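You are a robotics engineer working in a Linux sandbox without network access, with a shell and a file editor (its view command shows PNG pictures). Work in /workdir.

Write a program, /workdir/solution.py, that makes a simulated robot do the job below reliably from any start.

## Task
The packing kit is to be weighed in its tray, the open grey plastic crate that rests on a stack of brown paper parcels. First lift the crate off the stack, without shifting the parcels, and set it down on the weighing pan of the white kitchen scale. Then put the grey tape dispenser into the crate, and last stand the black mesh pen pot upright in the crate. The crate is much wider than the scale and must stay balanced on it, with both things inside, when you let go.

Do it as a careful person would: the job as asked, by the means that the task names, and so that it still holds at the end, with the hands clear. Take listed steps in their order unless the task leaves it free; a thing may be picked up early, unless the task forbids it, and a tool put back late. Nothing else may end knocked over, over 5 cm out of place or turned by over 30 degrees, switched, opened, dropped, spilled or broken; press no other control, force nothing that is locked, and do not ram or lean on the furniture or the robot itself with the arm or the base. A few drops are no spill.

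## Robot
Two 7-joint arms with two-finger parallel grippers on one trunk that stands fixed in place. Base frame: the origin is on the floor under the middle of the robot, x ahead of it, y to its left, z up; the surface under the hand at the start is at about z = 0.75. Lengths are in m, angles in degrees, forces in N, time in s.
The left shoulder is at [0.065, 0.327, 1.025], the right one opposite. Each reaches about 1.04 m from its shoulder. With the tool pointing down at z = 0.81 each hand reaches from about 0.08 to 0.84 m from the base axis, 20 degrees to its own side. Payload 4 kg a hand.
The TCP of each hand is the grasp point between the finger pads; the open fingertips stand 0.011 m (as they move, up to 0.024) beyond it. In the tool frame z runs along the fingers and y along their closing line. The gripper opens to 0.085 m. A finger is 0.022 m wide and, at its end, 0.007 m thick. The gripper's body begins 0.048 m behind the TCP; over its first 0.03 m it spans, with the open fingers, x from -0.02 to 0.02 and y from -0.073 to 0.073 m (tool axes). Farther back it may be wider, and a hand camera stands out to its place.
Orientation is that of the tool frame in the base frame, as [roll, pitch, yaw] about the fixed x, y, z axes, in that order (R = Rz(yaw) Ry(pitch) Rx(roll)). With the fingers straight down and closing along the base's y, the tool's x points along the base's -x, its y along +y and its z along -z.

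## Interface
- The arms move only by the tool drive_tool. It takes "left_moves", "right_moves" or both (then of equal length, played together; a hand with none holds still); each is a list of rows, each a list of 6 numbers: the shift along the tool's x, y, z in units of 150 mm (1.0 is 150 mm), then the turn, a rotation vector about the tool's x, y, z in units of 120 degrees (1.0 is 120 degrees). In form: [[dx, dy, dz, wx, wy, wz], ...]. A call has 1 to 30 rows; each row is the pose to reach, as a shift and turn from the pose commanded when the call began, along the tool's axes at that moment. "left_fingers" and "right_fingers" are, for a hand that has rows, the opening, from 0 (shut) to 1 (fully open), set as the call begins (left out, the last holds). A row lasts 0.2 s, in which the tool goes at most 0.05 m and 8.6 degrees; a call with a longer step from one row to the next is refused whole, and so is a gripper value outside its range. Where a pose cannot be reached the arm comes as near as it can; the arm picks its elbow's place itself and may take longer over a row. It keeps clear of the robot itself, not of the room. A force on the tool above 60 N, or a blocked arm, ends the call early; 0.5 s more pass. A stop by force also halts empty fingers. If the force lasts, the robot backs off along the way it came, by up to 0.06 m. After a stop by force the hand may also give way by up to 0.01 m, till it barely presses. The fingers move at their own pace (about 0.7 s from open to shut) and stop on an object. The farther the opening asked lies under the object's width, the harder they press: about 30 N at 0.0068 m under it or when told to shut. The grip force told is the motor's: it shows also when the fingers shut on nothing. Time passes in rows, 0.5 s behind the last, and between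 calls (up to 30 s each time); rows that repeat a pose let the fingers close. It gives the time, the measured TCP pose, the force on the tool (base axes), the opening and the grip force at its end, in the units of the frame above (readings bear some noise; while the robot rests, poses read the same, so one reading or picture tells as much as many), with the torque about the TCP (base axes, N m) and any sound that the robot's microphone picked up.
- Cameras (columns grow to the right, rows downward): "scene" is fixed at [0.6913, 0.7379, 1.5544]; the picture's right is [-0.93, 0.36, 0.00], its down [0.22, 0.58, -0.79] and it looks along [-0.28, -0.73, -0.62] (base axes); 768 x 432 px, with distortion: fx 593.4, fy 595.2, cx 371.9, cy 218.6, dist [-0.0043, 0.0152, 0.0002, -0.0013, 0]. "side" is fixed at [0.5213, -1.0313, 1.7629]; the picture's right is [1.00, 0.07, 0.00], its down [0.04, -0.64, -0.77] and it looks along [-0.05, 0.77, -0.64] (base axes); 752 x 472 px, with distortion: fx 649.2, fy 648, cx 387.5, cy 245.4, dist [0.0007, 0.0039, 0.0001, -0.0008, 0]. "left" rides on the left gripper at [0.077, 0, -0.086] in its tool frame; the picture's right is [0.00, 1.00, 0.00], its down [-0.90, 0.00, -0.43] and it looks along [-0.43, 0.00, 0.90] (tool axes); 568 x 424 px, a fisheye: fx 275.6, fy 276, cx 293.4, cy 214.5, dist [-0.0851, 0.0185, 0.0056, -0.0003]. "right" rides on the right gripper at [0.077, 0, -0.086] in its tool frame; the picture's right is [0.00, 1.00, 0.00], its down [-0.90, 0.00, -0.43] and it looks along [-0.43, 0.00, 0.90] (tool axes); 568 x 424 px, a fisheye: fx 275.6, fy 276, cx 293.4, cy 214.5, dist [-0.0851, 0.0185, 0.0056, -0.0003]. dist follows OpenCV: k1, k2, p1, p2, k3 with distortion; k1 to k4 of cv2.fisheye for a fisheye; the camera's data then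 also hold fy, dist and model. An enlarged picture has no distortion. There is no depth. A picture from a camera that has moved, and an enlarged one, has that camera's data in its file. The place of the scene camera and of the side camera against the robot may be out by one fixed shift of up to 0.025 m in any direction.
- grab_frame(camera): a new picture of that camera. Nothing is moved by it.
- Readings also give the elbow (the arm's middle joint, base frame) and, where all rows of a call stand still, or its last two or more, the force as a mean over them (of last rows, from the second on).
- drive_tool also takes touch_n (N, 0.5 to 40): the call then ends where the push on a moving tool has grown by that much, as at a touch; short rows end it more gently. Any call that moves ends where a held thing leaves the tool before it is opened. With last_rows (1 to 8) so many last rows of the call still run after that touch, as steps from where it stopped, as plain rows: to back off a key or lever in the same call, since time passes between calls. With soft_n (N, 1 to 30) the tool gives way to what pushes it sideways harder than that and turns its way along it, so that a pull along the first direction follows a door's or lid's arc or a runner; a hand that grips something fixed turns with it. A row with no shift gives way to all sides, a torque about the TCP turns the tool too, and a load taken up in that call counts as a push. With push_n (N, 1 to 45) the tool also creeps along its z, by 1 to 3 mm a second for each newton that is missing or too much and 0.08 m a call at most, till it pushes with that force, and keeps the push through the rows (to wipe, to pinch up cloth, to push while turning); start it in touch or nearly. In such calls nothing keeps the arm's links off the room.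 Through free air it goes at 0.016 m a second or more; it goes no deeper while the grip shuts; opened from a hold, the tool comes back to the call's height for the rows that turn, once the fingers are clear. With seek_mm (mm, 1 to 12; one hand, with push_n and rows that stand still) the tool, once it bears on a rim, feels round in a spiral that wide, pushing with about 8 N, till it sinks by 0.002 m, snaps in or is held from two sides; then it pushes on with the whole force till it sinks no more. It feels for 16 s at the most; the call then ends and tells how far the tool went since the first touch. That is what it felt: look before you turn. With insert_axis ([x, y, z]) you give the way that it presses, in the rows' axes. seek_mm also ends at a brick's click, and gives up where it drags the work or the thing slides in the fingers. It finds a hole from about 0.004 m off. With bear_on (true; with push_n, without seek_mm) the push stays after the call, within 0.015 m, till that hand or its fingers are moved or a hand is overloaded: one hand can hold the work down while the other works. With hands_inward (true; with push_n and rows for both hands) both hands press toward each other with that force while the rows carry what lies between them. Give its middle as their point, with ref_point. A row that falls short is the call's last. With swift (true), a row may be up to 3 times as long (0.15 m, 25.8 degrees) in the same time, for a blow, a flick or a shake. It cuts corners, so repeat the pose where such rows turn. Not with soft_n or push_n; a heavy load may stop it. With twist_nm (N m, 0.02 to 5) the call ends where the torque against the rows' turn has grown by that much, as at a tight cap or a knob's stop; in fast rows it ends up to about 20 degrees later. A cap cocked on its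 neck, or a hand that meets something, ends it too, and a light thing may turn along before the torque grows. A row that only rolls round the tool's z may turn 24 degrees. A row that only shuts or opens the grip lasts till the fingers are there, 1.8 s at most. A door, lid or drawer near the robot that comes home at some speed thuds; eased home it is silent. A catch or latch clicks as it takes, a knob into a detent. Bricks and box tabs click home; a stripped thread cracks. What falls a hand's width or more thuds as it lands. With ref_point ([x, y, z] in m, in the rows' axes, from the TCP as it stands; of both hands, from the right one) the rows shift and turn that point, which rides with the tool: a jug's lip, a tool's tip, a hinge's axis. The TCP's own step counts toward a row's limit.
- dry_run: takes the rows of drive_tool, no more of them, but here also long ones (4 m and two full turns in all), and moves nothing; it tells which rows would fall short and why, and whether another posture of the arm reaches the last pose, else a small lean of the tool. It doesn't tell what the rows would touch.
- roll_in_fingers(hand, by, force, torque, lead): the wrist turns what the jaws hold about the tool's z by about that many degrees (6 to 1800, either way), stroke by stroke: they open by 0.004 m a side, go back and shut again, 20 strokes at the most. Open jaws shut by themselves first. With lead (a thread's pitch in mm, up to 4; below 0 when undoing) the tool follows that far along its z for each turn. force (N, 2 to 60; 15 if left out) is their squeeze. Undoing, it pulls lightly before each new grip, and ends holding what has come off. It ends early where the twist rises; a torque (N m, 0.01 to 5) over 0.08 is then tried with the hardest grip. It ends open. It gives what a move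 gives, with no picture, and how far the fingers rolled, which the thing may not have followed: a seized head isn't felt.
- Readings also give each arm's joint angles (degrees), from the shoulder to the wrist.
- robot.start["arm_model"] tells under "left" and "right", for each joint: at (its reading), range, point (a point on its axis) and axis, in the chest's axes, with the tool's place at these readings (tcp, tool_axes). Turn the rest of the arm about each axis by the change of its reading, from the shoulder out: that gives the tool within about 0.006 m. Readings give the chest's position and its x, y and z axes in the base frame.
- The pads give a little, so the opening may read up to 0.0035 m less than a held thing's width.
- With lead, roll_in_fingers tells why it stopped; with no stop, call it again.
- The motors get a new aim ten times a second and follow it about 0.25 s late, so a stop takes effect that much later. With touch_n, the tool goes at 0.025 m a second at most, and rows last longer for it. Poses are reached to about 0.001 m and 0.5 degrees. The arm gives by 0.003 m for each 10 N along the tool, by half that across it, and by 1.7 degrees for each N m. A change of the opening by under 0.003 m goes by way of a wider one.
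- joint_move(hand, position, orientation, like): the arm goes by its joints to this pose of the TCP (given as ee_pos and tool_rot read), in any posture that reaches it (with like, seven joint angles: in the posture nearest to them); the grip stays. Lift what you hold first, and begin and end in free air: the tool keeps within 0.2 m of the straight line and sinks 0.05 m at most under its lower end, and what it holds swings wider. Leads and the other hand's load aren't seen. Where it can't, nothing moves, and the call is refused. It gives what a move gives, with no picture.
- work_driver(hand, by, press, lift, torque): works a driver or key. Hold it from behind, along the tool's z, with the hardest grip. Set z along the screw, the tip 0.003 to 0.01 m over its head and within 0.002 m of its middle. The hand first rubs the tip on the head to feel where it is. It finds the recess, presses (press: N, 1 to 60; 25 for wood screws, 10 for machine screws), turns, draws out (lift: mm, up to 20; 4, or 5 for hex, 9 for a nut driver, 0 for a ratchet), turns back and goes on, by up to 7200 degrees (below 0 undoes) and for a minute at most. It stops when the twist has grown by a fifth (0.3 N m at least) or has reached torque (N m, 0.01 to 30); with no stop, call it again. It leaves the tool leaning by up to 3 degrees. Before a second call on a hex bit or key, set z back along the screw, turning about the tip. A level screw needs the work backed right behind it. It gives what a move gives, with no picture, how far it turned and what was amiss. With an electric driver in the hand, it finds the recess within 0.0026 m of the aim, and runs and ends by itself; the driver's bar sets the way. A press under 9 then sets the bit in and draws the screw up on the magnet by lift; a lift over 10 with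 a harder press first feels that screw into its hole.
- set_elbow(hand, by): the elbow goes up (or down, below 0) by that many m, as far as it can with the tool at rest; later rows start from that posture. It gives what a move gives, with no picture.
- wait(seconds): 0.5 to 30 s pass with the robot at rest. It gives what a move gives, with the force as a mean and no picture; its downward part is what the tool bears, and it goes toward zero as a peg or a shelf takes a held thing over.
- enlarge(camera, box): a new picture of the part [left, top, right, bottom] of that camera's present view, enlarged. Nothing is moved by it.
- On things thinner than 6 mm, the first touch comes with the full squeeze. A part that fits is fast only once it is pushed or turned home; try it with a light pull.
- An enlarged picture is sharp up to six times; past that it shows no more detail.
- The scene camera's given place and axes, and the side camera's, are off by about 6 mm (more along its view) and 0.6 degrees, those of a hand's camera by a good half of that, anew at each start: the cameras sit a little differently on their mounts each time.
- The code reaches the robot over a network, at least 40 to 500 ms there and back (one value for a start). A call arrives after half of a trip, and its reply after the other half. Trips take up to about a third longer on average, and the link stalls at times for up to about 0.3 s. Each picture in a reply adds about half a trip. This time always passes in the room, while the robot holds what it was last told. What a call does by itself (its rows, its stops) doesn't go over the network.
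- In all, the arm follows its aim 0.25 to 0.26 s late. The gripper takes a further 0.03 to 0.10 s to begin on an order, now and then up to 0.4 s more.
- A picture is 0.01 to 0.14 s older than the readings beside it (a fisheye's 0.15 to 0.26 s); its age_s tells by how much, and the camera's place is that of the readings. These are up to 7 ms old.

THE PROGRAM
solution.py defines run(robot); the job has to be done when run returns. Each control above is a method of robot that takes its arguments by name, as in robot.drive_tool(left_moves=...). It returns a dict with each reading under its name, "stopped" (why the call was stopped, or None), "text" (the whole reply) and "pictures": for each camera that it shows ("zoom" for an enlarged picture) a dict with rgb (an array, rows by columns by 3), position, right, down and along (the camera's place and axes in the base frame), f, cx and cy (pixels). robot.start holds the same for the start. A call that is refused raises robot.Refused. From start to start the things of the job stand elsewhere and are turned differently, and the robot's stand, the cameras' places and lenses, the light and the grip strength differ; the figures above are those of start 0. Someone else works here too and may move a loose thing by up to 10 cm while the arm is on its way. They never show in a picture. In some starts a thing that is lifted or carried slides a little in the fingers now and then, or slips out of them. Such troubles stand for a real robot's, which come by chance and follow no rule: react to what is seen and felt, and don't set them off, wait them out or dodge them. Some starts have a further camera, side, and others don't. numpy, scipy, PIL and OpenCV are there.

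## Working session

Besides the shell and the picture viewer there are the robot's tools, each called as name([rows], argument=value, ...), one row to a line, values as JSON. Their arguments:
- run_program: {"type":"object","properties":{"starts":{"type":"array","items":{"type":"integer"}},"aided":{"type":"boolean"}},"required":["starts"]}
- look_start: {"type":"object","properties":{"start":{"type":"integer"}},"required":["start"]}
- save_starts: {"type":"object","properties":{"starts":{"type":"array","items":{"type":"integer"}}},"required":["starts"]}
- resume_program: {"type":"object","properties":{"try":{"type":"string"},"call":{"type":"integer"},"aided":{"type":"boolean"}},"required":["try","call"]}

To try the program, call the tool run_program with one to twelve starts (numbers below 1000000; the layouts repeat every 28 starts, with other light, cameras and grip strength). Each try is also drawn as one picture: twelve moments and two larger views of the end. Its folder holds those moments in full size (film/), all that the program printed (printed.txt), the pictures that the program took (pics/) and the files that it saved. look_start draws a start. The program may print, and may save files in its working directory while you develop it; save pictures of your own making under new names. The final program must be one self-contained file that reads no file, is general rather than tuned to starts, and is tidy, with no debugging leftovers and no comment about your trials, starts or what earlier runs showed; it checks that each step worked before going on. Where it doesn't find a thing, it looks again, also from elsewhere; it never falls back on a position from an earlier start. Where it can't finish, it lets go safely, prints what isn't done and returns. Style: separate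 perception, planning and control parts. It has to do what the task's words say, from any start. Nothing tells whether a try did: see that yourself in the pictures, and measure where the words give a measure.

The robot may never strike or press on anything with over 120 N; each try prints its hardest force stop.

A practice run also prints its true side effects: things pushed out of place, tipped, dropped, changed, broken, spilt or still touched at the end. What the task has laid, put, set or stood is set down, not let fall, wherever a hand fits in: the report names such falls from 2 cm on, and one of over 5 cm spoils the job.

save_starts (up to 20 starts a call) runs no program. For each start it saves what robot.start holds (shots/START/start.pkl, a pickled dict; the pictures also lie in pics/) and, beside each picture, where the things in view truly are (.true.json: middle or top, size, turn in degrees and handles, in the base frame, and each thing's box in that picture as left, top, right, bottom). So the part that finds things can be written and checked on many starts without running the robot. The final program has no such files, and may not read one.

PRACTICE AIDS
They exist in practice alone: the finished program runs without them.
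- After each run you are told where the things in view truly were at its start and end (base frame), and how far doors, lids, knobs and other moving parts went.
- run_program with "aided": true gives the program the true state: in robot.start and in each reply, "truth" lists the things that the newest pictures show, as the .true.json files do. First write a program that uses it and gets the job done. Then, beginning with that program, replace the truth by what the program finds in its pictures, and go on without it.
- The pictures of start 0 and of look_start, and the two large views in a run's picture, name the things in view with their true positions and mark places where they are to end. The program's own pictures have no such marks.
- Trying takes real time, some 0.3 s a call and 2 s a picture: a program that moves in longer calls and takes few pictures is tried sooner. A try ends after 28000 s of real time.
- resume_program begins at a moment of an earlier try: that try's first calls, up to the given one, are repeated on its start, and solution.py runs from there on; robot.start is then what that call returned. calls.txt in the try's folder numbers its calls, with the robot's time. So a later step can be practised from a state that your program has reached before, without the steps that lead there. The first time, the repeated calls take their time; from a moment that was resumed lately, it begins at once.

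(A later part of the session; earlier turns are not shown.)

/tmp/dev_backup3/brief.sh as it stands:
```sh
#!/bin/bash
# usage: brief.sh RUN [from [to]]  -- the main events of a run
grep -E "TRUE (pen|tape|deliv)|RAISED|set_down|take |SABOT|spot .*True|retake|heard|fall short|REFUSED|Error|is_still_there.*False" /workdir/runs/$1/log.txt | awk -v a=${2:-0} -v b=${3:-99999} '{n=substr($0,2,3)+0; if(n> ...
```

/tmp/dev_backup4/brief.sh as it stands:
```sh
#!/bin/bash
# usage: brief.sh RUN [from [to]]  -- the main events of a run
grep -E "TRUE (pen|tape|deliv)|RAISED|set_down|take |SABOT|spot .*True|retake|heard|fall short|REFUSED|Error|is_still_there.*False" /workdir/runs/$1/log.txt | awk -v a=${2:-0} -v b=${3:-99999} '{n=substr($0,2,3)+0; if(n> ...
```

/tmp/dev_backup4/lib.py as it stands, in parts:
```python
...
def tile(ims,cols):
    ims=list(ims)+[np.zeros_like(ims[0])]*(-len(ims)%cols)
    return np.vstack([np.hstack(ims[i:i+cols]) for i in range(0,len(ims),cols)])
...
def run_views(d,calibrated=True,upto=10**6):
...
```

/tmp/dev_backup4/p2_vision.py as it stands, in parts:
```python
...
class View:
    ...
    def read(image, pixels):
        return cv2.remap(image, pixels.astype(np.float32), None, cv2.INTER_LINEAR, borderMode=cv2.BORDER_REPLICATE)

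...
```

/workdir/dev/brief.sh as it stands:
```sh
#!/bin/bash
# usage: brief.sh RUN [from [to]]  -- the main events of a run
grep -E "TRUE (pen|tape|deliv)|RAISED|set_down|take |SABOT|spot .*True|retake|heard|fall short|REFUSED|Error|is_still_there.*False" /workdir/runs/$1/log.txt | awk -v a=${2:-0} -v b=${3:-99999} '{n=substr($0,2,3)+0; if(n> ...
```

run_program(starts=[3,17,14,21,5], aided=true)

```text
start 3: the program ran to its end; ended at 410 s after 119 calls; force stops 0; side effects: tape dispenser was dropped, not set down; tape dispenser was let fall 15 cm into its place; picture: runs/026_start3/film.png
truly, at the start (base frame, m): delivery crate middle [0.46, 0.35, 0.92], turned -90.0 degrees; kitchen scale pan top [0.508, -0.05, 0.768], turned -90.0 degrees; tape dispenser middle [0.504, -0.406, 0.786], turned 90.0 degrees; crate top [0.46, 0.35, 0.872], turned -90.0 degrees; pen pot middle [0.9, 0.179, 0.799], turned -75.0 degrees; wrapped pack of box blanks middle [0.46, 0.35, 0.832], turned -90.0 degrees; kitchen scale tare button middle [0.404, -0.105, 0.769], slid to -0.0 (shut 0.0, open 0.002); kitchen scale middle [0.49, -0.05, 0.759], turned -90.0 degrees; wrapped pack of box blanks middle [0.46, 0.35, 0.777], turned -90.0 degrees; desk fan vanes middle [0.843, -0.04, 1.015], turned to -0.0 degrees (shut 0.0, open 180.0); top green box blank tuck flap middle [0.648, 0.413, 0.758], turned to -0.1 degrees (shut 90.0, open 0.0); green box blank tuck flap middle [0.645, 0.419, 0.754], turned to 0.0 degrees (shut 90.0, open 0.0); order card middle [0.6, -0.3, 0.75], turned -88.0 degrees; top green box blank left dust flap middle [0.72, 0.325, 0.758], turned to 0.0 degrees (shut 90.0, open 0.0); top green box blank lid middle [0.718,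 0.414, 0.758], turned to 0.0 degrees (shut 90.0, open 0.0)
truly, at the end (base frame, m): delivery crate middle [0.569, -0.03, 0.828], turned -89.0 degrees; kitchen scale pan top [0.507, -0.05, 0.768], turned -90.0 degrees; tape dispenser middle [0.417, -0.239, 0.786], turned 153.0 degrees; crate top [0.569, -0.03, 0.78], turned -89.0 degrees; pen pot middle [0.9, 0.179, 0.799], turned -75.0 degrees; wrapped pack of box blanks middle [0.46, 0.35, 0.832], turned -90.0 degrees; wrapped pack of box blanks middle [0.46, 0.35, 0.777], turned -90.0 degrees
truly, parts that move: kitchen scale tare button slides from 0 (shut) to 2 (open) mm: -0 at the start, -0 to -0 on the way, -0 at the end; desk fan vanes turns from 0 (shut) to 180 (open) degrees: -0 at the start, -0 to -0 on the way, -0 at the end; top green box blank tuck flap turns from 90 (shut) to 0 (open) degrees: -0.1 at the start, -0.1 to -0.1 on the way, -0.1 at the end; green box blank tuck flap turns from 90 (shut) to 0 (open) degrees: 0 at the start, 0 to 0 on the way, 0 at the end; top green box blank left dust flap turns from 90 (shut) to 0 (open) degrees: 0 at the start, 0 to 0 on the way, 0 at the end; top green box blank lid turns from 90 (shut) to 0 (open) degrees: 0 at the start, 0 to 0 on the way, 0 at the end; green box blank right dust flap turns from 90 (shut) to 0 (open) degrees: -0 at the start, -0 to -0 on the way, -0 at the end; top green box blank right dust flap turns from 90 (shut) to 0 (open) degrees: -0 at the start, -0 to -0 on the way, -0 at the end
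Setback: SABOTAGE slip 0.
The dispenser is set aside first.
Setback: there is no way to set the dispenser aside.
The dispenser is set aside first.
Setback: there is no way to set the dispenser aside.
The dispenser is set aside first.
Setback: there is no way to set the dispenser aside.
The dispenser is set aside first.
Setback: there is no way to set the dispenser aside.
Not done: the tape dispenser isn't seen to be set down in the crate; the pen pot isn't seen to be stood upright in the crate.

start 17: the program ran to its end; ended at 429 s after 123 calls; force stops 0; side effects: tape dispenser was dropped, not set down; tape dispenser was let fall 15 cm into its place; picture: runs/026_start17/film.png
truly, at the start (base frame, m): delivery crate middle [0.46, 0.3, 0.92], turned -90.0 degrees; kitchen scale pan top [0.508, -0.1, 0.768], turned -90.0 degrees; tape dispenser middle [0.453, -0.451, 0.786], turned 178.0 degrees; crate top [0.46, 0.3, 0.872], turned -90.0 degrees; pen pot middle [0.882, 0.148, 0.799], turned -59.0 degrees; wrapped pack of box blanks middle [0.46, 0.3, 0.832], turned -90.0 degrees; wrapped pack of box blanks middle [0.46, 0.3, 0.777], turned -90.0 degrees; kitchen scale tare button middle [0.404, -0.155, 0.769], slid to -0.0 (shut 0.0, open 0.002); kitchen scale middle [0.49, -0.1, 0.759], turned -90.0 degrees; top green box blank tuck flap middle [0.648, 0.363, 0.758], turned to -0.1 degrees (shut 90.0, open 0.0); green box blank tuck flap middle [0.645, 0.369, 0.754], turned to 0.0 degrees (shut 90.0, open 0.0)
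truly, at the end (base frame, m): delivery crate middle [0.564, -0.102, 0.828], turned -80.0 degrees; kitchen scale pan top [0.508, -0.1, 0.768], turned -90.0 degrees; tape dispenser middle [0.491, -0.336, 0.786], turned 177.0 degrees; crate top [0.564, -0.102, 0.78], turned -80.0 degrees; pen pot middle [0.882, 0.148, 0.799], turned -59.0 degrees; wrapped pack of box blanks middle [0.46, 0.3, 0.832], turned -90.0 degrees
truly, parts that move: kitchen scale tare button slides from 0 (shut) to 2 (open) mm: -0 at the start, -0 to -0 on the way, -0 at the end; top green box blank tuck flap turns from 90 (shut) to 0 (open) degrees: -0.1 at the start, -0.1 to -0.1 on the way, -0.1 at the end; green box blank tuck flap turns from 90 (shut) to 0 (open) degrees: 0 at the start, 0 to 0 on the way, 0 at the end; desk fan vanes turns from 0 (shut) to 180 (open) degrees: -0 at the start, -0 to -0 on the way, -0 at the end; desk fan speed dial turns from 0 (shut) to 120 (open) degrees: 0 at the start, 0 to 0 on the way, 0 at the end; green box blank tuck flap turns from 90 (shut) to 0 (open) degrees: 0 at the start, 0 to 0 on the way, 0 at the end; green box blank tuck flap turns from 90 (shut) to 0 (open) degrees: 0 at the start, 0 to 0 on the way, 0 at the end; top green box blank right dust flap turns from 90 (shut) to 0 (open) degrees: -0 at the start, -0 to -0 on the way, -0 at the end
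Setback: SABOTAGE slip 0.
The dispenser is set aside first.
Setback: there is no way to set the dispenser aside.
The dispenser is set aside first.
Setback: there is no way to set the dispenser aside.
The dispenser is set aside first.
Setback: there is no way to set the dispenser aside.
The dispenser is set aside first.
Setback: there is no way to set the dispenser aside.
Not done: the tape dispenser isn't seen to be set down in the crate; the pen pot isn't seen to be stood upright in the crate.

start 14: the program ran to its end; ended at 297 s after 109 calls; force stops 0; side effects: none; picture: runs/026_start14/film.png
truly, at the start (base frame, m): delivery crate middle [0.46, 0.3, 0.92], turned -90.0 degrees; kitchen scale pan top [0.508, -0.1, 0.768], turned -90.0 degrees; tape dispenser middle [0.43, -0.588, 0.786], turned 107.0 degrees; crate top [0.46, 0.3, 0.872], turned -90.0 degrees; pen pot middle [0.746, 0.126, 0.799], turned -13.0 degrees; kitchen scale tare button middle [0.404, -0.155, 0.769], slid to -0.0 (shut 0.0, open 0.002); wrapped pack of box blanks middle [0.46, 0.3, 0.832], turned -90.0 degrees; kitchen scale middle [0.49, -0.1, 0.759], turned -90.0 degrees; wrapped pack of box blanks middle [0.46, 0.3, 0.777], turned -90.0 degrees; order card middle [0.6, -0.35, 0.75], turned -88.0 degrees; desk fan vanes middle [0.843, -0.09, 1.015], turned to -0.0 degrees (shut 0.0, open 180.0)
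truly, at the end (base frame, m): delivery crate middle [0.561, -0.101, 0.828], turned -80.0 degrees; kitchen scale pan top [0.508, -0.1, 0.768], turned -90.0 degrees; tape dispenser middle [0.52, -0.137, 0.816], turned 135.0 degrees; crate top [0.561, -0.101, 0.78], turned -80.0 degrees; pen pot middle [0.531, -0.013, 0.829], turned 56.0 degrees; wrapped pack of box blanks middle [0.46, 0.3, 0.832], turned -90.0 degrees
truly, parts that move: kitchen scale tare button slides from 0 (shut) to 2 (open) mm: -0 at the start, -0 to -0 on the way, -0 at the end; desk fan vanes turns from 0 (shut) to 180 (open) degrees: -0 at the start, -0 to -0 on the way, -0 at the end; desk fan speed dial turns from 0 (shut) to 120 (open) degrees: 0 at the start, 0 to 0 on the way, 0 at the end; top green box blank tuck flap turns from 90 (shut) to 0 (open) degrees: -0.1 at the start, -0.1 to -0.1 on the way, -0.1 at the end; top green box blank right dust flap turns from 90 (shut) to 0 (open) degrees: -0 at the start, -0 to -0 on the way, -0 at the end; green box blank right dust flap turns from 90 (shut) to 0 (open) degrees: -0 at the start, -0 to -0 on the way, -0 at the end; green box blank right dust flap turns from 90 (shut) to 0 (open) degrees: -0 at the start, -0 to -0 on the way, -0 at the end; top green box blank lid turns from 90 (shut) to 0 (open) degrees: 0 at the start, 0 to 0 on the way, 0 at the end
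Setback: SABOTAGE slip 0.
Done: the kit stands in its crate on the scale.

start 21: the program ran to its end; ended at 239 s after 90 calls; force stops 0; side effects: none; picture: runs/026_start21/film.png
truly, at the start (base frame, m): delivery crate middle [0.51, 0.3, 0.92], turned -90.0 degrees; kitchen scale pan top [0.558, -0.1, 0.768], turned -90.0 degrees; tape dispenser middle [0.516, -0.539, 0.786], turned -101.0 degrees; crate top [0.51, 0.3, 0.872], turned -90.0 degrees; pen pot middle [0.776, 0.194, 0.799], turned 127.0 degrees; wrapped pack of box blanks middle [0.51, 0.3, 0.832], turned -90.0 degrees; kitchen scale tare button middle [0.454, -0.155, 0.769], slid to -0.0 (shut 0.0, open 0.002)
truly, at the end (base frame, m): delivery crate middle [0.611, -0.101, 0.828], turned -80.0 degrees; kitchen scale pan top [0.558, -0.1, 0.768], turned -90.0 degrees; tape dispenser middle [0.571, -0.139, 0.816], turned -105.0 degrees; crate top [0.611, -0.101, 0.78], turned -80.0 degrees; pen pot middle [0.583, -0.007, 0.829], turned 122.0 degrees
truly, parts that move: kitchen scale tare button slides from 0 (shut) to 2 (open) mm: -0 at the start, -0 to -0 on the way, -0 at the end; desk fan vanes turns from 0 (shut) to 180 (open) degrees: -0 at the start, -0 to -0 on the way, -0 at the end; green box blank tuck flap turns from 90 (shut) to 0 (open) degrees: 0 at the start, 0 to 0 on the way, 0 at the end; green box blank tuck flap turns from 90 (shut) to 0 (open) degrees: -0 at the start, -0 to -0 on the way, -0 at the end; green box blank tuck flap turns from 90 (shut) to 0 (open) degrees: 0 at the start, 0 to 0 on the way, 0 at the end; top green box blank tuck flap turns from 90 (shut) to 0 (open) degrees: -0.1 at the start, -0.1 to -0.1 on the way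, -0.1 at the end; green box blank right dust flap turns from 90 (shut) to 0 (open) degrees: -0 at the start, -0 to -0 on the way, -0 at the end; top green box blank right dust flap turns from 90 (shut) to 0 (open) degrees: -0 at the start, -0 to -0 on the way, -0 at the end
The dispenser has slid down in the fingers, which now hold its roll.
Done: the kit stands in its crate on the scale.

start 5: the program ran to its end; ended at 321 s after 120 calls; force stops 0; side effects: none; picture: runs/026_start5/film.png
truly, at the start (base frame, m): delivery crate middle [0.51, 0.35, 0.92], turned -90.0 degrees; kitchen scale pan top [0.558, -0.05, 0.768], turned -90.0 degrees; tape dispenser middle [0.424, -0.535, 0.786], turned 100.0 degrees; crate top [0.51, 0.35, 0.872], turned -90.0 degrees; pen pot middle [0.83, 0.182, 0.799], turned -106.0 degrees; kitchen scale tare button middle [0.454, -0.105, 0.769], slid to -0.0 (shut 0.0, open 0.002); wrapped pack of box blanks middle [0.51, 0.35, 0.832], turned -90.0 degrees; kitchen scale middle [0.54, -0.05, 0.759], turned -90.0 degrees; wrapped pack of box blanks middle [0.51, 0.35, 0.777], turned -90.0 degrees
truly, at the end (base frame, m): delivery crate middle [0.611, -0.053, 0.828], turned -81.0 degrees; kitchen scale pan top [0.558, -0.05, 0.768], turned -90.0 degrees; tape dispenser middle [0.572, -0.091, 0.816], turned 105.0 degrees; crate top [0.611, -0.053, 0.78], turned -81.0 degrees; pen pot middle [0.649, 0.002, 0.829], turned -102.0 degrees; wrapped pack of box blanks middle [0.51, 0.35, 0.832], turned -90.0 degrees
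truly, parts that move: kitchen scale tare button slides from 0 (shut) to 2 (open) mm: -0 at the start, -0 to -0 on the way, -0 at the end; desk fan vanes turns from 0 (shut) to 180 (open) degrees: -0 at the start, -0 to -0 on the way, -0 at the end; top green box blank tuck flap turns from 90 (shut) to 0 (open) degrees: -0.1 at the start, -0.1 to -0.1 on the way, -0.1 at the end; green box blank tuck flap turns from 90 (shut) to 0 (open) degrees: 0 at the start, 0 to 0 on the way, 0 at the end; green box blank tuck flap turns from 90 (shut) to 0 (open) degrees: -0 at the start, -0 to -0 on the way, -0 at the end; top green box blank left dust flap turns from 90 (shut) to 0 (open) degrees: 0 at the start, 0 to 0 on the way, 0 at the end; top green box blank lid turns from 90 (shut) to 0 (open) degrees: 0 at the start, 0 to 0 on the way, 0 at the end; top green box blank right dust flap turns from 90 (shut) to 0 (open) degrees: -0 at the start, -0 to -0 on the way, -0 at the end
Setback: SABOTAGE slip 0.
Setback: the dispenser isn't seen where it was.
Done: the kit stands in its crate on the scale.
```

```bash
cd /workdir/dev; cat /tmp/o2.txt; for s in 3 17 14 5; do echo "== $s"; ./brief.sh 026_start$s | sed -n '/SABOTAGE disp/,$p' | head -14; done; cat > t_a.py <<'E'
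exec(open('/workdir/dev/lib.py').read())
ims=[]
for d,n in (('026_start3',0),('026_start17',0),('026_start5',0),('026_start14',0)):
    L=open(f'/workdir/runs/{d}/log.txt').read().splitlines(); c=int(next(l for l in L if 'SABOTAGE' in l)[1:4])
    V=[v for v in run_views(d,upto=c+16) if v.call>c]; ims+=[v.picture['rgb'][...,::-1] for v in V[:1]]
cv2.imwrite('/tmp/a.png',tile(ims,2))
E
python3 t_a.py
```

```text
7 - [0.497 0.122] 86 gap 0.083 [0, 0]
7 - [0.199 0.141] -68 gap 0.0 [0, 0]
18 - [0.212 0.076] 138 gap 0.0 [2, 5]
Counter({'pC': 30, 'C': 17, '-': 3}) 984.7145576477051
== 3
[ 48 149.2] SABOTAGE dispenser ['right'] 8 10 (0.509,-0.281,0.915 y89.7 t0.0)
[ 51 154.4] bring_thing RAISED Slip('SABOTAGE slip 0')
[ 57 165.6] TRUE delivery crate [0.569, -0.03, 0.828] -89.0 0
[ 57 165.6] TRUE tape dispenser [0.417, -0.239, 0.786] 153.0 0
[ 57 165.6] spot dispenser -> True 8.7s
[ 69 212.3] set_aside RAISED Stuck('there is no way to set the dispenser aside')
== 17
[ 51 140.7] SABOTAGE dispenser ['right'] 3 7 (0.491,-0.318,0.915 y179.0 t0.0)
[ 52 142.1] ! ['heard: thud']
[ 54 146.2] bring_thing RAISED Slip('SABOTAGE slip 0')
[ 60 156.3] TRUE tape dispenser [0.491, -0.336, 0.786] 177.0 0
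[ 60 156.3] spot dispenser -> True 9.4s
[ 75 216.8] set_aside RAISED Stuck('there is no way to set the dispenser aside')
== 14
[ 47 130.5] SABOTAGE dispenser ['right'] 5 9 (0.435,-0.563,0.915 y107.2 t0.0)
[ 48 131.8] ! ['heard: thud']
[ 50 135.7] bring_thing RAISED Slip('SABOTAGE slip 0')
[ 56 145.2] TRUE tape dispenser [0.412, -0.591, 0.786] 126.0 0
[ 56 145.2] spot dispenser -> True 5.0s
[ 57 145.2] take dispenser
[ 64 171.6] set_down (0.522,-0.138,0.780 y135.0 t0.0)
[ 78 208.0] TRUE delivery crate [0.561, -0.101, 0.828] -80.0 0
[ 78 208.0] TRUE tape dispenser [0.52, -0.137, 0.816] 135.0 0
[ 82 224.1] take pot
[ 89 241.0] set_down (0.531,-0.014,0.780 y60.0 t0.0)
[ 98 269.8] TRUE pen pot [0.531, -0.013, 0.829] 56.0 0
== 5
[ 49 127.8] SABOTAGE dispenser ['right'] 1 9 (0.423,-0.531,0.887 y100.1 t0.0)
[ 50 129.1] ! ['heard: thud']
[ 52 132.9] bring_thing RAISED Slip('SABOTAGE slip 0')
[ 58 142.1] TRUE tape dispenser [0.424, -0.535, 0.786] 99.0 0
[ 58 142.1] spot dispenser -> True 5.0s
[ 59 142.1] take dispenser
[ 62 159.8] TRUE tape dispenser [0.386, -0.498, 0.786] 100.0 0
[ 62 159.8] confirm <view right 62> dispenser RAISED Setback("the dispenser isn't seen where it was")
[ 68 172.1] spot dispenser -> True 6.2s
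[ 69 172.1] take dispenser
[ 76 199.4] set_down (0.570,-0.087,0.780 y105.0 t0.0)
[ 90 235.2] TRUE tape dispenser [0.572, -0.091, 0.816] 105.0 0
[ 93 248.6] take pot
[100 264.8] set_down (0.648,0.000,0.780 y0.0 t0.0)
```

View /tmp/a.png

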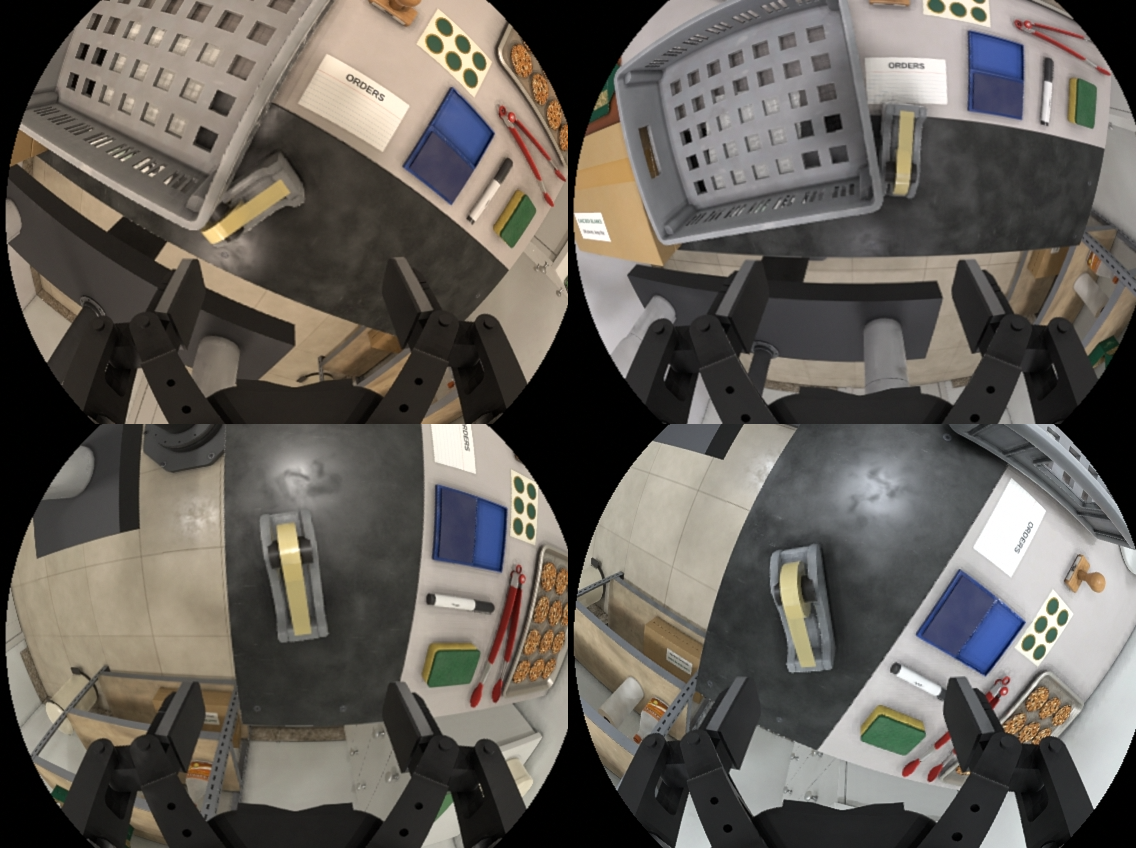

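```bash
cd /workdir/dev; wc -l p*.py; cat build.sh; cat sab.sh
```

```text
   237 p1_common.py
   851 p2_vision.py
   447 p3_planning.py
   360 p4_control.py
   232 p5_job.py
  2127 total
#!/bin/bash
# usage: build.sh final|dev|<exp file>
cd /workdir/dev
case $1 in
 final) cat p1_common.py p2_vision.py p3_planning.py p4_control.py p5_job.py > ../solution.py;;
 dev) cat p1_common.py p2_vision.py p3_planning.py p4_control.py p5_job.py hook.py > ../solution.py;;
 *) cat p1_common.py p4_control.py $1 hook.py > ../solution.py;;
esac
python3 -c "import ast;ast.parse(open('/workdir/solution.py').read())" && wc -l ../solution.py
#!/bin/bash
# usage: sab.sh "dict(pot=2,dispenser=1,crate=0,seed=0)"
cd /workdir/dev; ./build.sh dev >/dev/null; sed "s/__DROPS__/$1/" sab.py >> ../solution.py; sed -i 's/looks=14/looks=5/' ../solution.py; python3 -c "import ast;ast.parse(open('/workdir/solution.py').read())"; echo built
```

```bash
cd /workdir/dev; cat p1_common.py
```

```text
"""Weigh the packing kit: crate onto the scale, then dispenser and pen pot into the crate.

Parts: dimensions and geometry, perception, planning, control, and the job itself.
A pose is a 4 x 4 matrix in the base frame. A thing's own frame has its origin in the
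middle of its underside, z up.
"""
from collections import Counter, deque
from contextlib import suppress
from dataclasses import dataclass, replace
from functools import lru_cache
from itertools import islice, product

import cv2
import numpy as np
from scipy.optimize import minimize
from scipy.spatial.transform import Rotation

# ======================================================================================
# Dimensions (m) and geometry
# ======================================================================================

HANDS = ("left", "right")
OTHER = {"left": "right", "right": "left"}
LOOSE = ("dispenser", "pot")
TABLE_Z = 0.75
FULL_OPENING = 0.085
CAMERA_PLACE = np.array([0.077, 0.0, -0.086])   # in the tool frame

CRATE_SIZE = np.array([0.30, 0.36, 0.12])    # the handles are in the walls at +y and -y
CRATE_WALL = 0.010
CRATE_FLOOR = 0.012
HOLES_OFFSET = -0.003                        # of the grid of holes in its floor, along x
STACK_SIZE = np.array([0.28, 0.40, 0.11])
SCALE_SIZE = np.array([0.22, 0.17, 0.018])   # the display and the button are at -x
PAN_MIDDLE = np.array([0.018, 0.0, 0.018])
PAN_SIZE = np.array([0.14, 0.146])
BUTTON_MIDDLE = np.array([-0.086, -0.055, 0.021])
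BUTTON_RADIUS = 0.009
DISPENSER_SIZE = np.array([0.15, 0.058, 0.072])   # the roll is at +x
POT_RADIUS = 0.04
POT_HEIGHT = 0.098
POT_BAND = 0.0085                            # of plain metal, round its mouth and its foot
FAN_FOOT_RADIUS = 0.106
LEVEL_WITHIN = 4.0                           # degrees

X, Y, Z = np.eye(3)


class Setback(Exception):
    """Something went otherwise than planned, so the job has to look again."""


def pose(position=(0.0, 0.0, 0.0), rotation=None):
    result = np.eye(4)
    result[:3, 3] = position
    if rotation is not None:
        result[:3, :3] = rotation
    return result


def turn(axis, degrees):
    """The pose that turns about an axis through the origin."""
    return pose(rotation=Rotation.from_rotvec(np.radians(degrees) * np.asarray(axis)).as_matrix())


def level_pose(x, y, z, yaw=0.0):
    return pose((x, y, z)) @ turn(Z, yaw)


def shifted(frame, offset):
    return pose(offset) @ frame


def over(frame, height):
    return shifted(frame, (height - frame[2, 3]) * Z)


def nudged(frame, change):
    """The frame shifted and turned about its own origin by a 6-vector in base axes (m, rad)."""
    return pose(frame[:3, 3] + change[:3], Rotation.from_rotvec(change[3:]).as_matrix() @ frame[:3, :3])


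def place(frame, points):
    """Points given in a frame (or in each of a stack of frames), in the base frame."""
    turned = np.asarray(points, float) @ np.swapaxes(frame[..., :3, :3], -1, -2)
    return turned + (frame[:3, 3] if frame.ndim == 2 else frame[..., None, :3, 3])


def local(frame, points):
    return (np.asarray(points, float) - frame[:3, 3]) @ frame[:3, :3]


def yaw_of(frame):
    return np.degrees(np.arctan2(frame[1, 0], frame[0, 0]))


def tilt_of(frame):
    return np.degrees(np.arccos(np.clip(frame[2, 2], -1.0, 1.0)))


def distance(a, b):
    return float(np.linalg.norm(a[:3, 3] - b[:3, 3]))


def angle_between(a, b):
    return float(np.degrees(Rotation.from_matrix(a[:3, :3].T @ b[:3, :3]).magnitude()))


def wrap(degrees):
    return (degrees + 180.0) % 360.0 - 180.0


def unit(vectors):
    vectors = np.asarray(vectors, float)
    return vectors / (np.linalg.norm(vectors, axis=-1, keepdims=True) + 1e-12)


@dataclass
class Solid:
    """A box, or a cylinder along its own z, given by its middle's pose and its half sizes."""
    frame: np.ndarray
    half: np.ndarray
    round: bool = False

    def gap(self, points):
        """The signed distance of points from the surface."""
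        inner = np.abs(local(self.frame, points))
        if self.round:
            beyond = np.stack([np.hypot(inner[..., 0], inner[..., 1]) - self.half[0],
                               inner[..., 2] - self.half[2]], axis=-1)
        else:
            beyond = inner - self.half
        return np.linalg.norm(np.maximum(beyond, 0.0), axis=-1) + np.minimum(beyond.max(axis=-1), 0.0)

    def hides(self, points, eye):
        """Whether the bounding box lies between the eye and each point."""
        start = local(self.frame, eye)
        ray = local(self.frame, points) - start
        ray = np.where(np.abs(ray) < 1e-9, 1e-9, ray)
        first, second = (-self.half - start) / ray, (self.half - start) / ray
        enter, leave = np.minimum(first, second).max(axis=-1), np.maximum(first, second).min(axis=-1)
        return (enter < leave) & (leave > 0.0) & (enter < 1.0 - 0.004 / np.linalg.norm(ray, axis=-1))


def block(frame, size, offset=(0.0, 0.0, 0.0), round=False):
    """A solid whose underside's middle lies at an offset in the frame."""
    half = np.asarray(size, float) / 2
    return Solid(frame @ pose(np.asarray(offset) + half[2] * Z), half, round)


TABLE = block(pose((0.0, 0.0, TABLE_Z - 1.0)), (4.0, 4.0, 1.0))
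CLUTTER = block(pose((0.0, 0.0, TABLE_Z)), (4.0, 4.0, 0.10))    # where small unknown things may stand


def solids_of(kind, frame):
    """The room that a thing takes up."""
    if kind == "crate":
        depth, length, height = CRATE_SIZE
        return ([block(frame, (depth, length, CRATE_FLOOR))]
                + [block(frame, (CRATE_WALL, length, height), side * (depth - CRATE_WALL) / 2 * X) for side in (-1, 1)]
                + [block(frame, (depth, CRATE_WALL, height), side * (length - CRATE_WALL) / 2 * Y) for side in (-1, 1)])
    if kind == "pot":
        return [block(frame, (2 * POT_RADIUS, 2 * POT_RADIUS, POT_HEIGHT), round=True)]
    if kind == "fan":
        head = frame @ pose((0.0, 0.0, 0.265)) @ turn(Y, 90)
        return [block(frame, (2 * FAN_FOOT_RADIUS, 2 * FAN_FOOT_RADIUS, 0.02), round=True),
                block(frame, (0.16, 0.07, 0.06)),
                block(frame, (0.07, 0.07, 0.25), round=True),
                block(head, (0.27, 0.27, 0.10), -0.08 * Z, round=True),
                block(head, (0.12, 0.12, 0.12), round=True)]
    return [block(frame, {"stack": STACK_SIZE, "scale": SCALE_SIZE, "dispenser": DISPENSER_SIZE}[kind])]


def obstacles(things, without=()):
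    return [solid for kind, frame in things.items() if kind not in without for solid in solids_of(kind, frame)]


def outline_of(kind):
    """Points round a thing in its own frame, as balls (x, y, z, radius) of no size."""
    if kind == "pot":
        angles = np.radians(np.arange(0, 360, 22.5))
        ring, heights = POT_RADIUS * np.stack([np.cos(angles), np.sin(angles)], axis=1), (0.0, POT_HEIGHT)
    else:
        size, count = (CRATE_SIZE, 40) if kind == "crate" else (DISPENSER_SIZE, 6)
        corners = np.array([(1, 1), (-1, 1), (-1, -1), (1, -1)]) * size[:2] / 2
        ring = np.linspace(corners, np.roll(corners, -1, axis=0), count, endpoint=False).reshape(-1, 2)
        heights = (0.0, size[2])
    return np.array([(x, y, z, 0.0) for x, y in ring for z in heights])


OUTLINES = {kind: outline_of(kind) for kind in ("crate", *LOOSE)}


def middles_of(kind, frames):
    return place(frames, OUTLINES[kind][:, :3]).mean(axis=-2)


def is_lying(frame):
    return tilt_of(frame) > 45.0


def postures(kind):
    """The ways in which a thing can rest on the plane z = 0: upright first, then on its sides."""
    if kind == "pot":
        return [np.eye(4), pose((-POT_HEIGHT / 2, 0.0, POT_RADIUS)) @ turn(Y, 90)]
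    if kind == "dispenser":
        return [np.eye(4)] + [pose((0.0, 0.0, DISPENSER_SIZE[1] / 2)) @ turn(X, roll) @ pose(-DISPENSER_SIZE * Z / 2)
                              for roll in (90, -90)]
    return [np.eye(4)]


def displacement(kind, before, after):
    """How far the farthest part of a thing has gone; the pot's turning about its own axis doesn't count."""
    points = [(0.0, 0.0, 0.0), POT_HEIGHT * Z] if kind == "pot" else [(0.07, 0.0, 0.0), (-0.07, 0.0, 0.05)]
    return float(np.linalg.norm(place(before, points) - place(after, points), axis=1).max())


def hand_solid(tool):
    """The room that a whole hand takes up."""
    return block(tool, (0.2, 0.2, 0.4), (0.01, 0.0, -0.375), round=True)


def hand_balls(opening):
    """Balls (x, y, z, radius) in the tool frame that cover a hand, its camera and its wrist."""
    tip = 0.024 - 0.013 * (opening / FULL_OPENING) ** 2
    balls = [(0.080, 0.0, -0.095, 0.026), (0.050, 0.0, -0.125, 0.025), (0.060, 0.0, -0.185, 0.035),
             (-0.045, 0.0, -0.140, 0.025), (0.0, 0.0, -0.080, 0.030)]
    balls += [(0.0, 0.0, z, 0.047) for z in (-0.12, -0.17, -0.22, -0.27, -0.32)]
    for side in (-1, 1):
        pad = side * (opening / 2 + 0.004)
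        balls += [(x, pad, tip - back, 0.004) for x in (-0.007, 0.007) for back in (0.004, 0.019, 0.034)]
        balls += [(0.0, pad + side * 0.008, tip - 0.040, 0.012),
                  (0.0, side * (0.020 + 0.38 * opening), tip - 0.062, 0.019),
                  (0.0, side * (0.042 + 0.12 * opening), -0.075, 0.021)]
    return np.array(balls)
```

```bash
cd /workdir/dev; cat p5_job.py
```

```text
# ======================================================================================
# The job
# ======================================================================================

class Job:
    """Does whichever step is next till all is seen to be done."""

    STEPS_ALLOWED = 30
    REPEATS_ALLOWED = 5     # of one and the same setback

    def __init__(self, robot):
        self.body, self.scene = Body(robot), Scene()
        self.things = self.scene.things
        self.eyes = Eyes(robot, self.body, self.scene)
        self.arms = {hand: Arm(hand, robot.start) for hand in HANDS}
        self.pilot = Pilot(self.body, self.arms, self.eyes, self.scene)
        self.porter = Porter(self.pilot)
        self.tried = []     # the tool poses of the grasps that came to nothing

    # ---- Looking ----

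    def find(self, kind, views=(), likely=None, looks=14):
        """Finds a thing in the given views; else looks at its likely place, then at hints and unseen places."""
        views, visited = list(views), []
        if self.scene.spot(kind, views):
            return
        near = self.things.get("scale", self.body.tool("right"))[:3, 3] if likely is None else likely
        for count in range(looks):
            hint = self.scene.hint
            if likely is not None and count < 2:
                point = near
            elif hint is not None and count % 2 == 0 and not times_visited(hint.frame[:3, 3], visited):
                point = hint.frame[:3, 3]
            else:
                point = next_place_to_search(views, obstacles(self.things), near, visited)
            visited.append(point)
            with suppress(Stuck):
                target = np.array([*point[:2], support_height(self.things, point) + 0.05])
                views.append(self.pilot.look_at(target, eyes_used=[view.eye for view in views]))
                if self.scene.spot(kind, views[-1:]):
                    return
        raise Setback(f"the {kind} is nowhere to be seen")

    def find_again(self, kind):
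        """Finds a lost thing. A lying pot is then looked at from more sides, to tell its mouth from its foot."""
        self.find(kind, likely=self.scene.lost[kind][:3, 3])
        views = [self.eyes.views[-1]]
        while kind == "pot" and self.scene.is_lying(kind) and len(views) < 4:
            with suppress(Stuck):
                self.pilot.look_at(middles_of(kind, self.things[kind]), eyes_used=[view.eye for view in views])
            views.append(self.eyes.views[-1])
            if self.scene.size_up_pot(views):
                return

    def survey(self):
        """Finds everything, and on the way the errors of the cameras' mounts."""
        for hand in HANDS:
            self.pilot.unwind(hand)
        for kind in ("crate", "scale"):
            self.find(kind, self.eyes.views)
        for hand, kind in (("right", "scale"), ("left", "crate")):
            self.pilot.look_at(place(self.things[kind], 0.03 * Z), hand, turned_by=80.0)
        self.find("stack", self.eyes.views, likely=part_way(self.things["crate"], self.things["scale"], 0.65)[:3, 3])
        landmarks = {kind: levelled(kind, self.things[kind]) for kind in ("crate", "stack", "scale")}
        self.things.update(self.eyes.calibrate(landmarks))
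        self.things["crate"] = right_way_round(self.eyes.views, self.things)
        with suppress(Setback):
            self.find("fan", self.eyes.views, looks=4)
        for kind in LOOSE:
            self.find(kind, self.eyes.views)
        self.scene.surveyed = True

    def inspect(self):
        """Looks at the scale's front, which the crate leaves free, and then into the crate from above."""
        self.pilot.rest("left")
        front = place(self.things["scale"], BUTTON_MIDDLE * (1.2, 0.0, 1.2))
        self.scene.confirm(self.pilot.look_at(front, "right"), "scale")
        view = self.pilot.look_at(place(self.things["crate"], 0.02 * Z), "right")
        for kind in ("crate", *self.packed()):
            self.scene.confirm(view, kind)

    def packed(self):
        return [kind for kind in LOOSE if {kind, "crate"} <= set(self.things) and is_in_crate(self.things, kind)]

    # ---- The crate ----

    def move_crate(self):
        berth = plan_berth(self.things)
        for kind in LOOSE:
            if is_in_the_way(self.arms.values(), self.things, kind, berth):
                self.set_aside(kind, berth)
                return
        home = level_pose(*place(self.things["stack"], STACK_SIZE * Z), yaw_of(self.things["crate"]))
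        self.porter.take(BY_THE_WALLS, *self.choose_wall_grasps(berth))
        for kind in self.packed():
            self.scene.lose(kind)
        self.porter.deliver(berth, home)
        self.inspect()

    def choose_wall_grasps(self, berth):
        """A grasp for each hand by which the arms can take the crate all the way, and the ways there."""
        crate, hold = self.things["crate"], BY_THE_WALLS
        start = lifted(crate)
        stations = np.array([crate, *thing_line(start, over(berth, start[2, 3]), 0.1), berth])
        lefts, rights = (wall_grasps(self.arms[hand], crate, berth)[:4] for hand in HANDS)
        for left, right in sorted(np.ndindex(len(lefts), len(rights)), key=sum):
            grasps = {"left": lefts[left], "right": rights[right]}
            ways = {hand: self.arms[hand].route(self.body.tool(hand), crate @ grasp @ hold.back_off,
                                                hand_balls(hold.opening), self.scene.solids(), FREE)
                    for hand, grasp in grasps.items()}
            if (all(way is not None for way in ways.values())
                    and self.body.can_follow(ways, {hand: stations @ grasp for hand, grasp in grasps.items()})):
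                return grasps, ways
        raise Stuck("the hands can't reach the crate")

    # ---- The dispenser and the pot ----

    def set_aside(self, kind, berth):
        """Moves a thing to a near and bare place, from which it can be taken with the crate in its berth."""
        print(f"The {kind} is set aside first.")
        frame, eyes_used = self.things[kind], []
        # The black pot is best kept on the ground on which it was seen.
        same_ground = "pot" if kind == "pot" and support_height(self.things, frame[:3, 3]) == TABLE_Z else "scale"
        for within, anchor in ((0.2, same_ground), (0.25, same_ground), (0.35, "scale"), (0.6, "scale")):
            if within < 0.3:
                point = place(frame, 0.03 * Z)
            else:
                point = next_place_to_search(self.eyes.views, [*self.scene.solids(), footprint(berth)], frame[:3, 3])
            view = self.pilot.look_at(point, eyes_used=eyes_used)
            eyes_used.append(view.eye)
            self.scene.glance(view, [kind])
            bare = self.scene.clutter = BareTable(self.eyes.views, self.things, kind, anchor)
            for hold, posture in ways_to_move(self.things, kind):
                spots = spots_aside(self.arms.values(), self.things, kind, posture, berth, bare, within)
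                if self.transfer(hold, spots, [footprint(berth)]):
                    return
        raise Stuck(f"there is no way to set the {kind} aside")

    def pack(self, kind):
        for hold, posture in ways_to_move(self.things, kind):
            fit_to_pack = kind != "pot" or not is_lying(posture)
            if fit_to_pack and self.transfer(hold, spots_in_crate(self.things, kind, posture)):
                return
        self.set_aside(kind, self.things["crate"])

    def transfer(self, hold, spots, kept_free=()):
        """Takes a loose thing to the best of the spots that it can get to. Tells whether there was one."""
        kind, tools = hold.kind, {hand: self.body.tool(hand) for hand in HANDS}
        for plan in plan_transfers(self.arms.values(), tools, self.scene, hold, spots, self.tried, kept_free):
            hand = plan.arm.hand
            self.pilot.rest(OTHER[hand])
            taking, setting = self.things[kind] @ plan.grasp, plan.spot @ plan.grasp
            way = self.pilot.way_to(hand, taking @ hold.back_off, hold.opening)
            onward = laden_way(plan.arm, hold, plan.grasp, taking, plan.spot,
                               self.pilot.solids_round(hand, without=(kind,)), self.scene.clutter)
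            if way is None or onward is None:
                continue
            if self.body.can_follow(*({hand: np.array(leg)} for leg in (way, [taking], onward, [setting]))):
                self.tried.append(taking)
                self.porter.take(hold, {hand: plan.grasp}, {hand: way})
                self.porter.deliver(plan.spot, home=self.things[kind])
                self.tried.clear()
                if kind == "pot" and is_lying(plan.spot):
                    self.scene.lose(kind)    # it may have rolled
                else:
                    self.scene.confirm(self.eyes.look(hand), kind)
                return True
        return False

    # ---- The whole ----

    def undone(self):
        """The things that aren't known to have been set down where they belong, in the task's order."""
        done = set(self.packed())
        if {"crate", "scale"} <= set(self.things) and crate_is_on_pan(self.things):
            done.add("crate")
        return [kind for kind in ("crate", *LOOSE) if kind not in done or kind in self.scene.dropped]

    def next_step(self):
        """Does one step, and tells whether the job was then seen to be done."""
        self.porter.abandon()
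        if not self.scene.surveyed:
            self.survey()
        for kind in list(self.scene.lost):
            self.find_again(kind)
        steps = self.undone()
        if not steps:
            self.inspect()
            return not self.undone()
        if steps[0] == "crate":
            self.move_crate()
        else:
            self.pack(steps[0])
        return False

    def withdraw(self):
        """Leaves both hands empty and clear of everything."""
        with suppress(Setback):
            self.porter.abandon()
        for hand in HANDS:
            with suppress(Setback):
                self.pilot.rest(hand)

    def work(self):
        setbacks = Counter()
        for _ in range(self.STEPS_ALLOWED):
            try:
                if self.next_step():
                    return
            except Setback as setback:
                print(f"Setback: {setback}.")
                setbacks[str(setback)] += 1
                if setbacks[str(setback)] > self.REPEATS_ALLOWED:
                    return
                if isinstance(setback, Stuck) or setbacks[str(setback)] > 2:
                    self.withdraw()
                if isinstance(setback, Blocked):
                    for kind in LOOSE:
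                        self.scene.lose(kind)


def run(robot):
    job = Job(robot)
    try:
        job.work()
    finally:
        job.withdraw()
    wants = {"crate": "the crate isn't seen to be set down on the scale's pan",
             "dispenser": "the tape dispenser isn't seen to be set down in the crate",
             "pot": "the pen pot isn't seen to be stood upright in the crate"}
    left = [wants[kind] for kind in job.undone()]
    print("Not done: " + "; ".join(left) + "." if left else "Done: the kit stands in its crate on the scale.")
```

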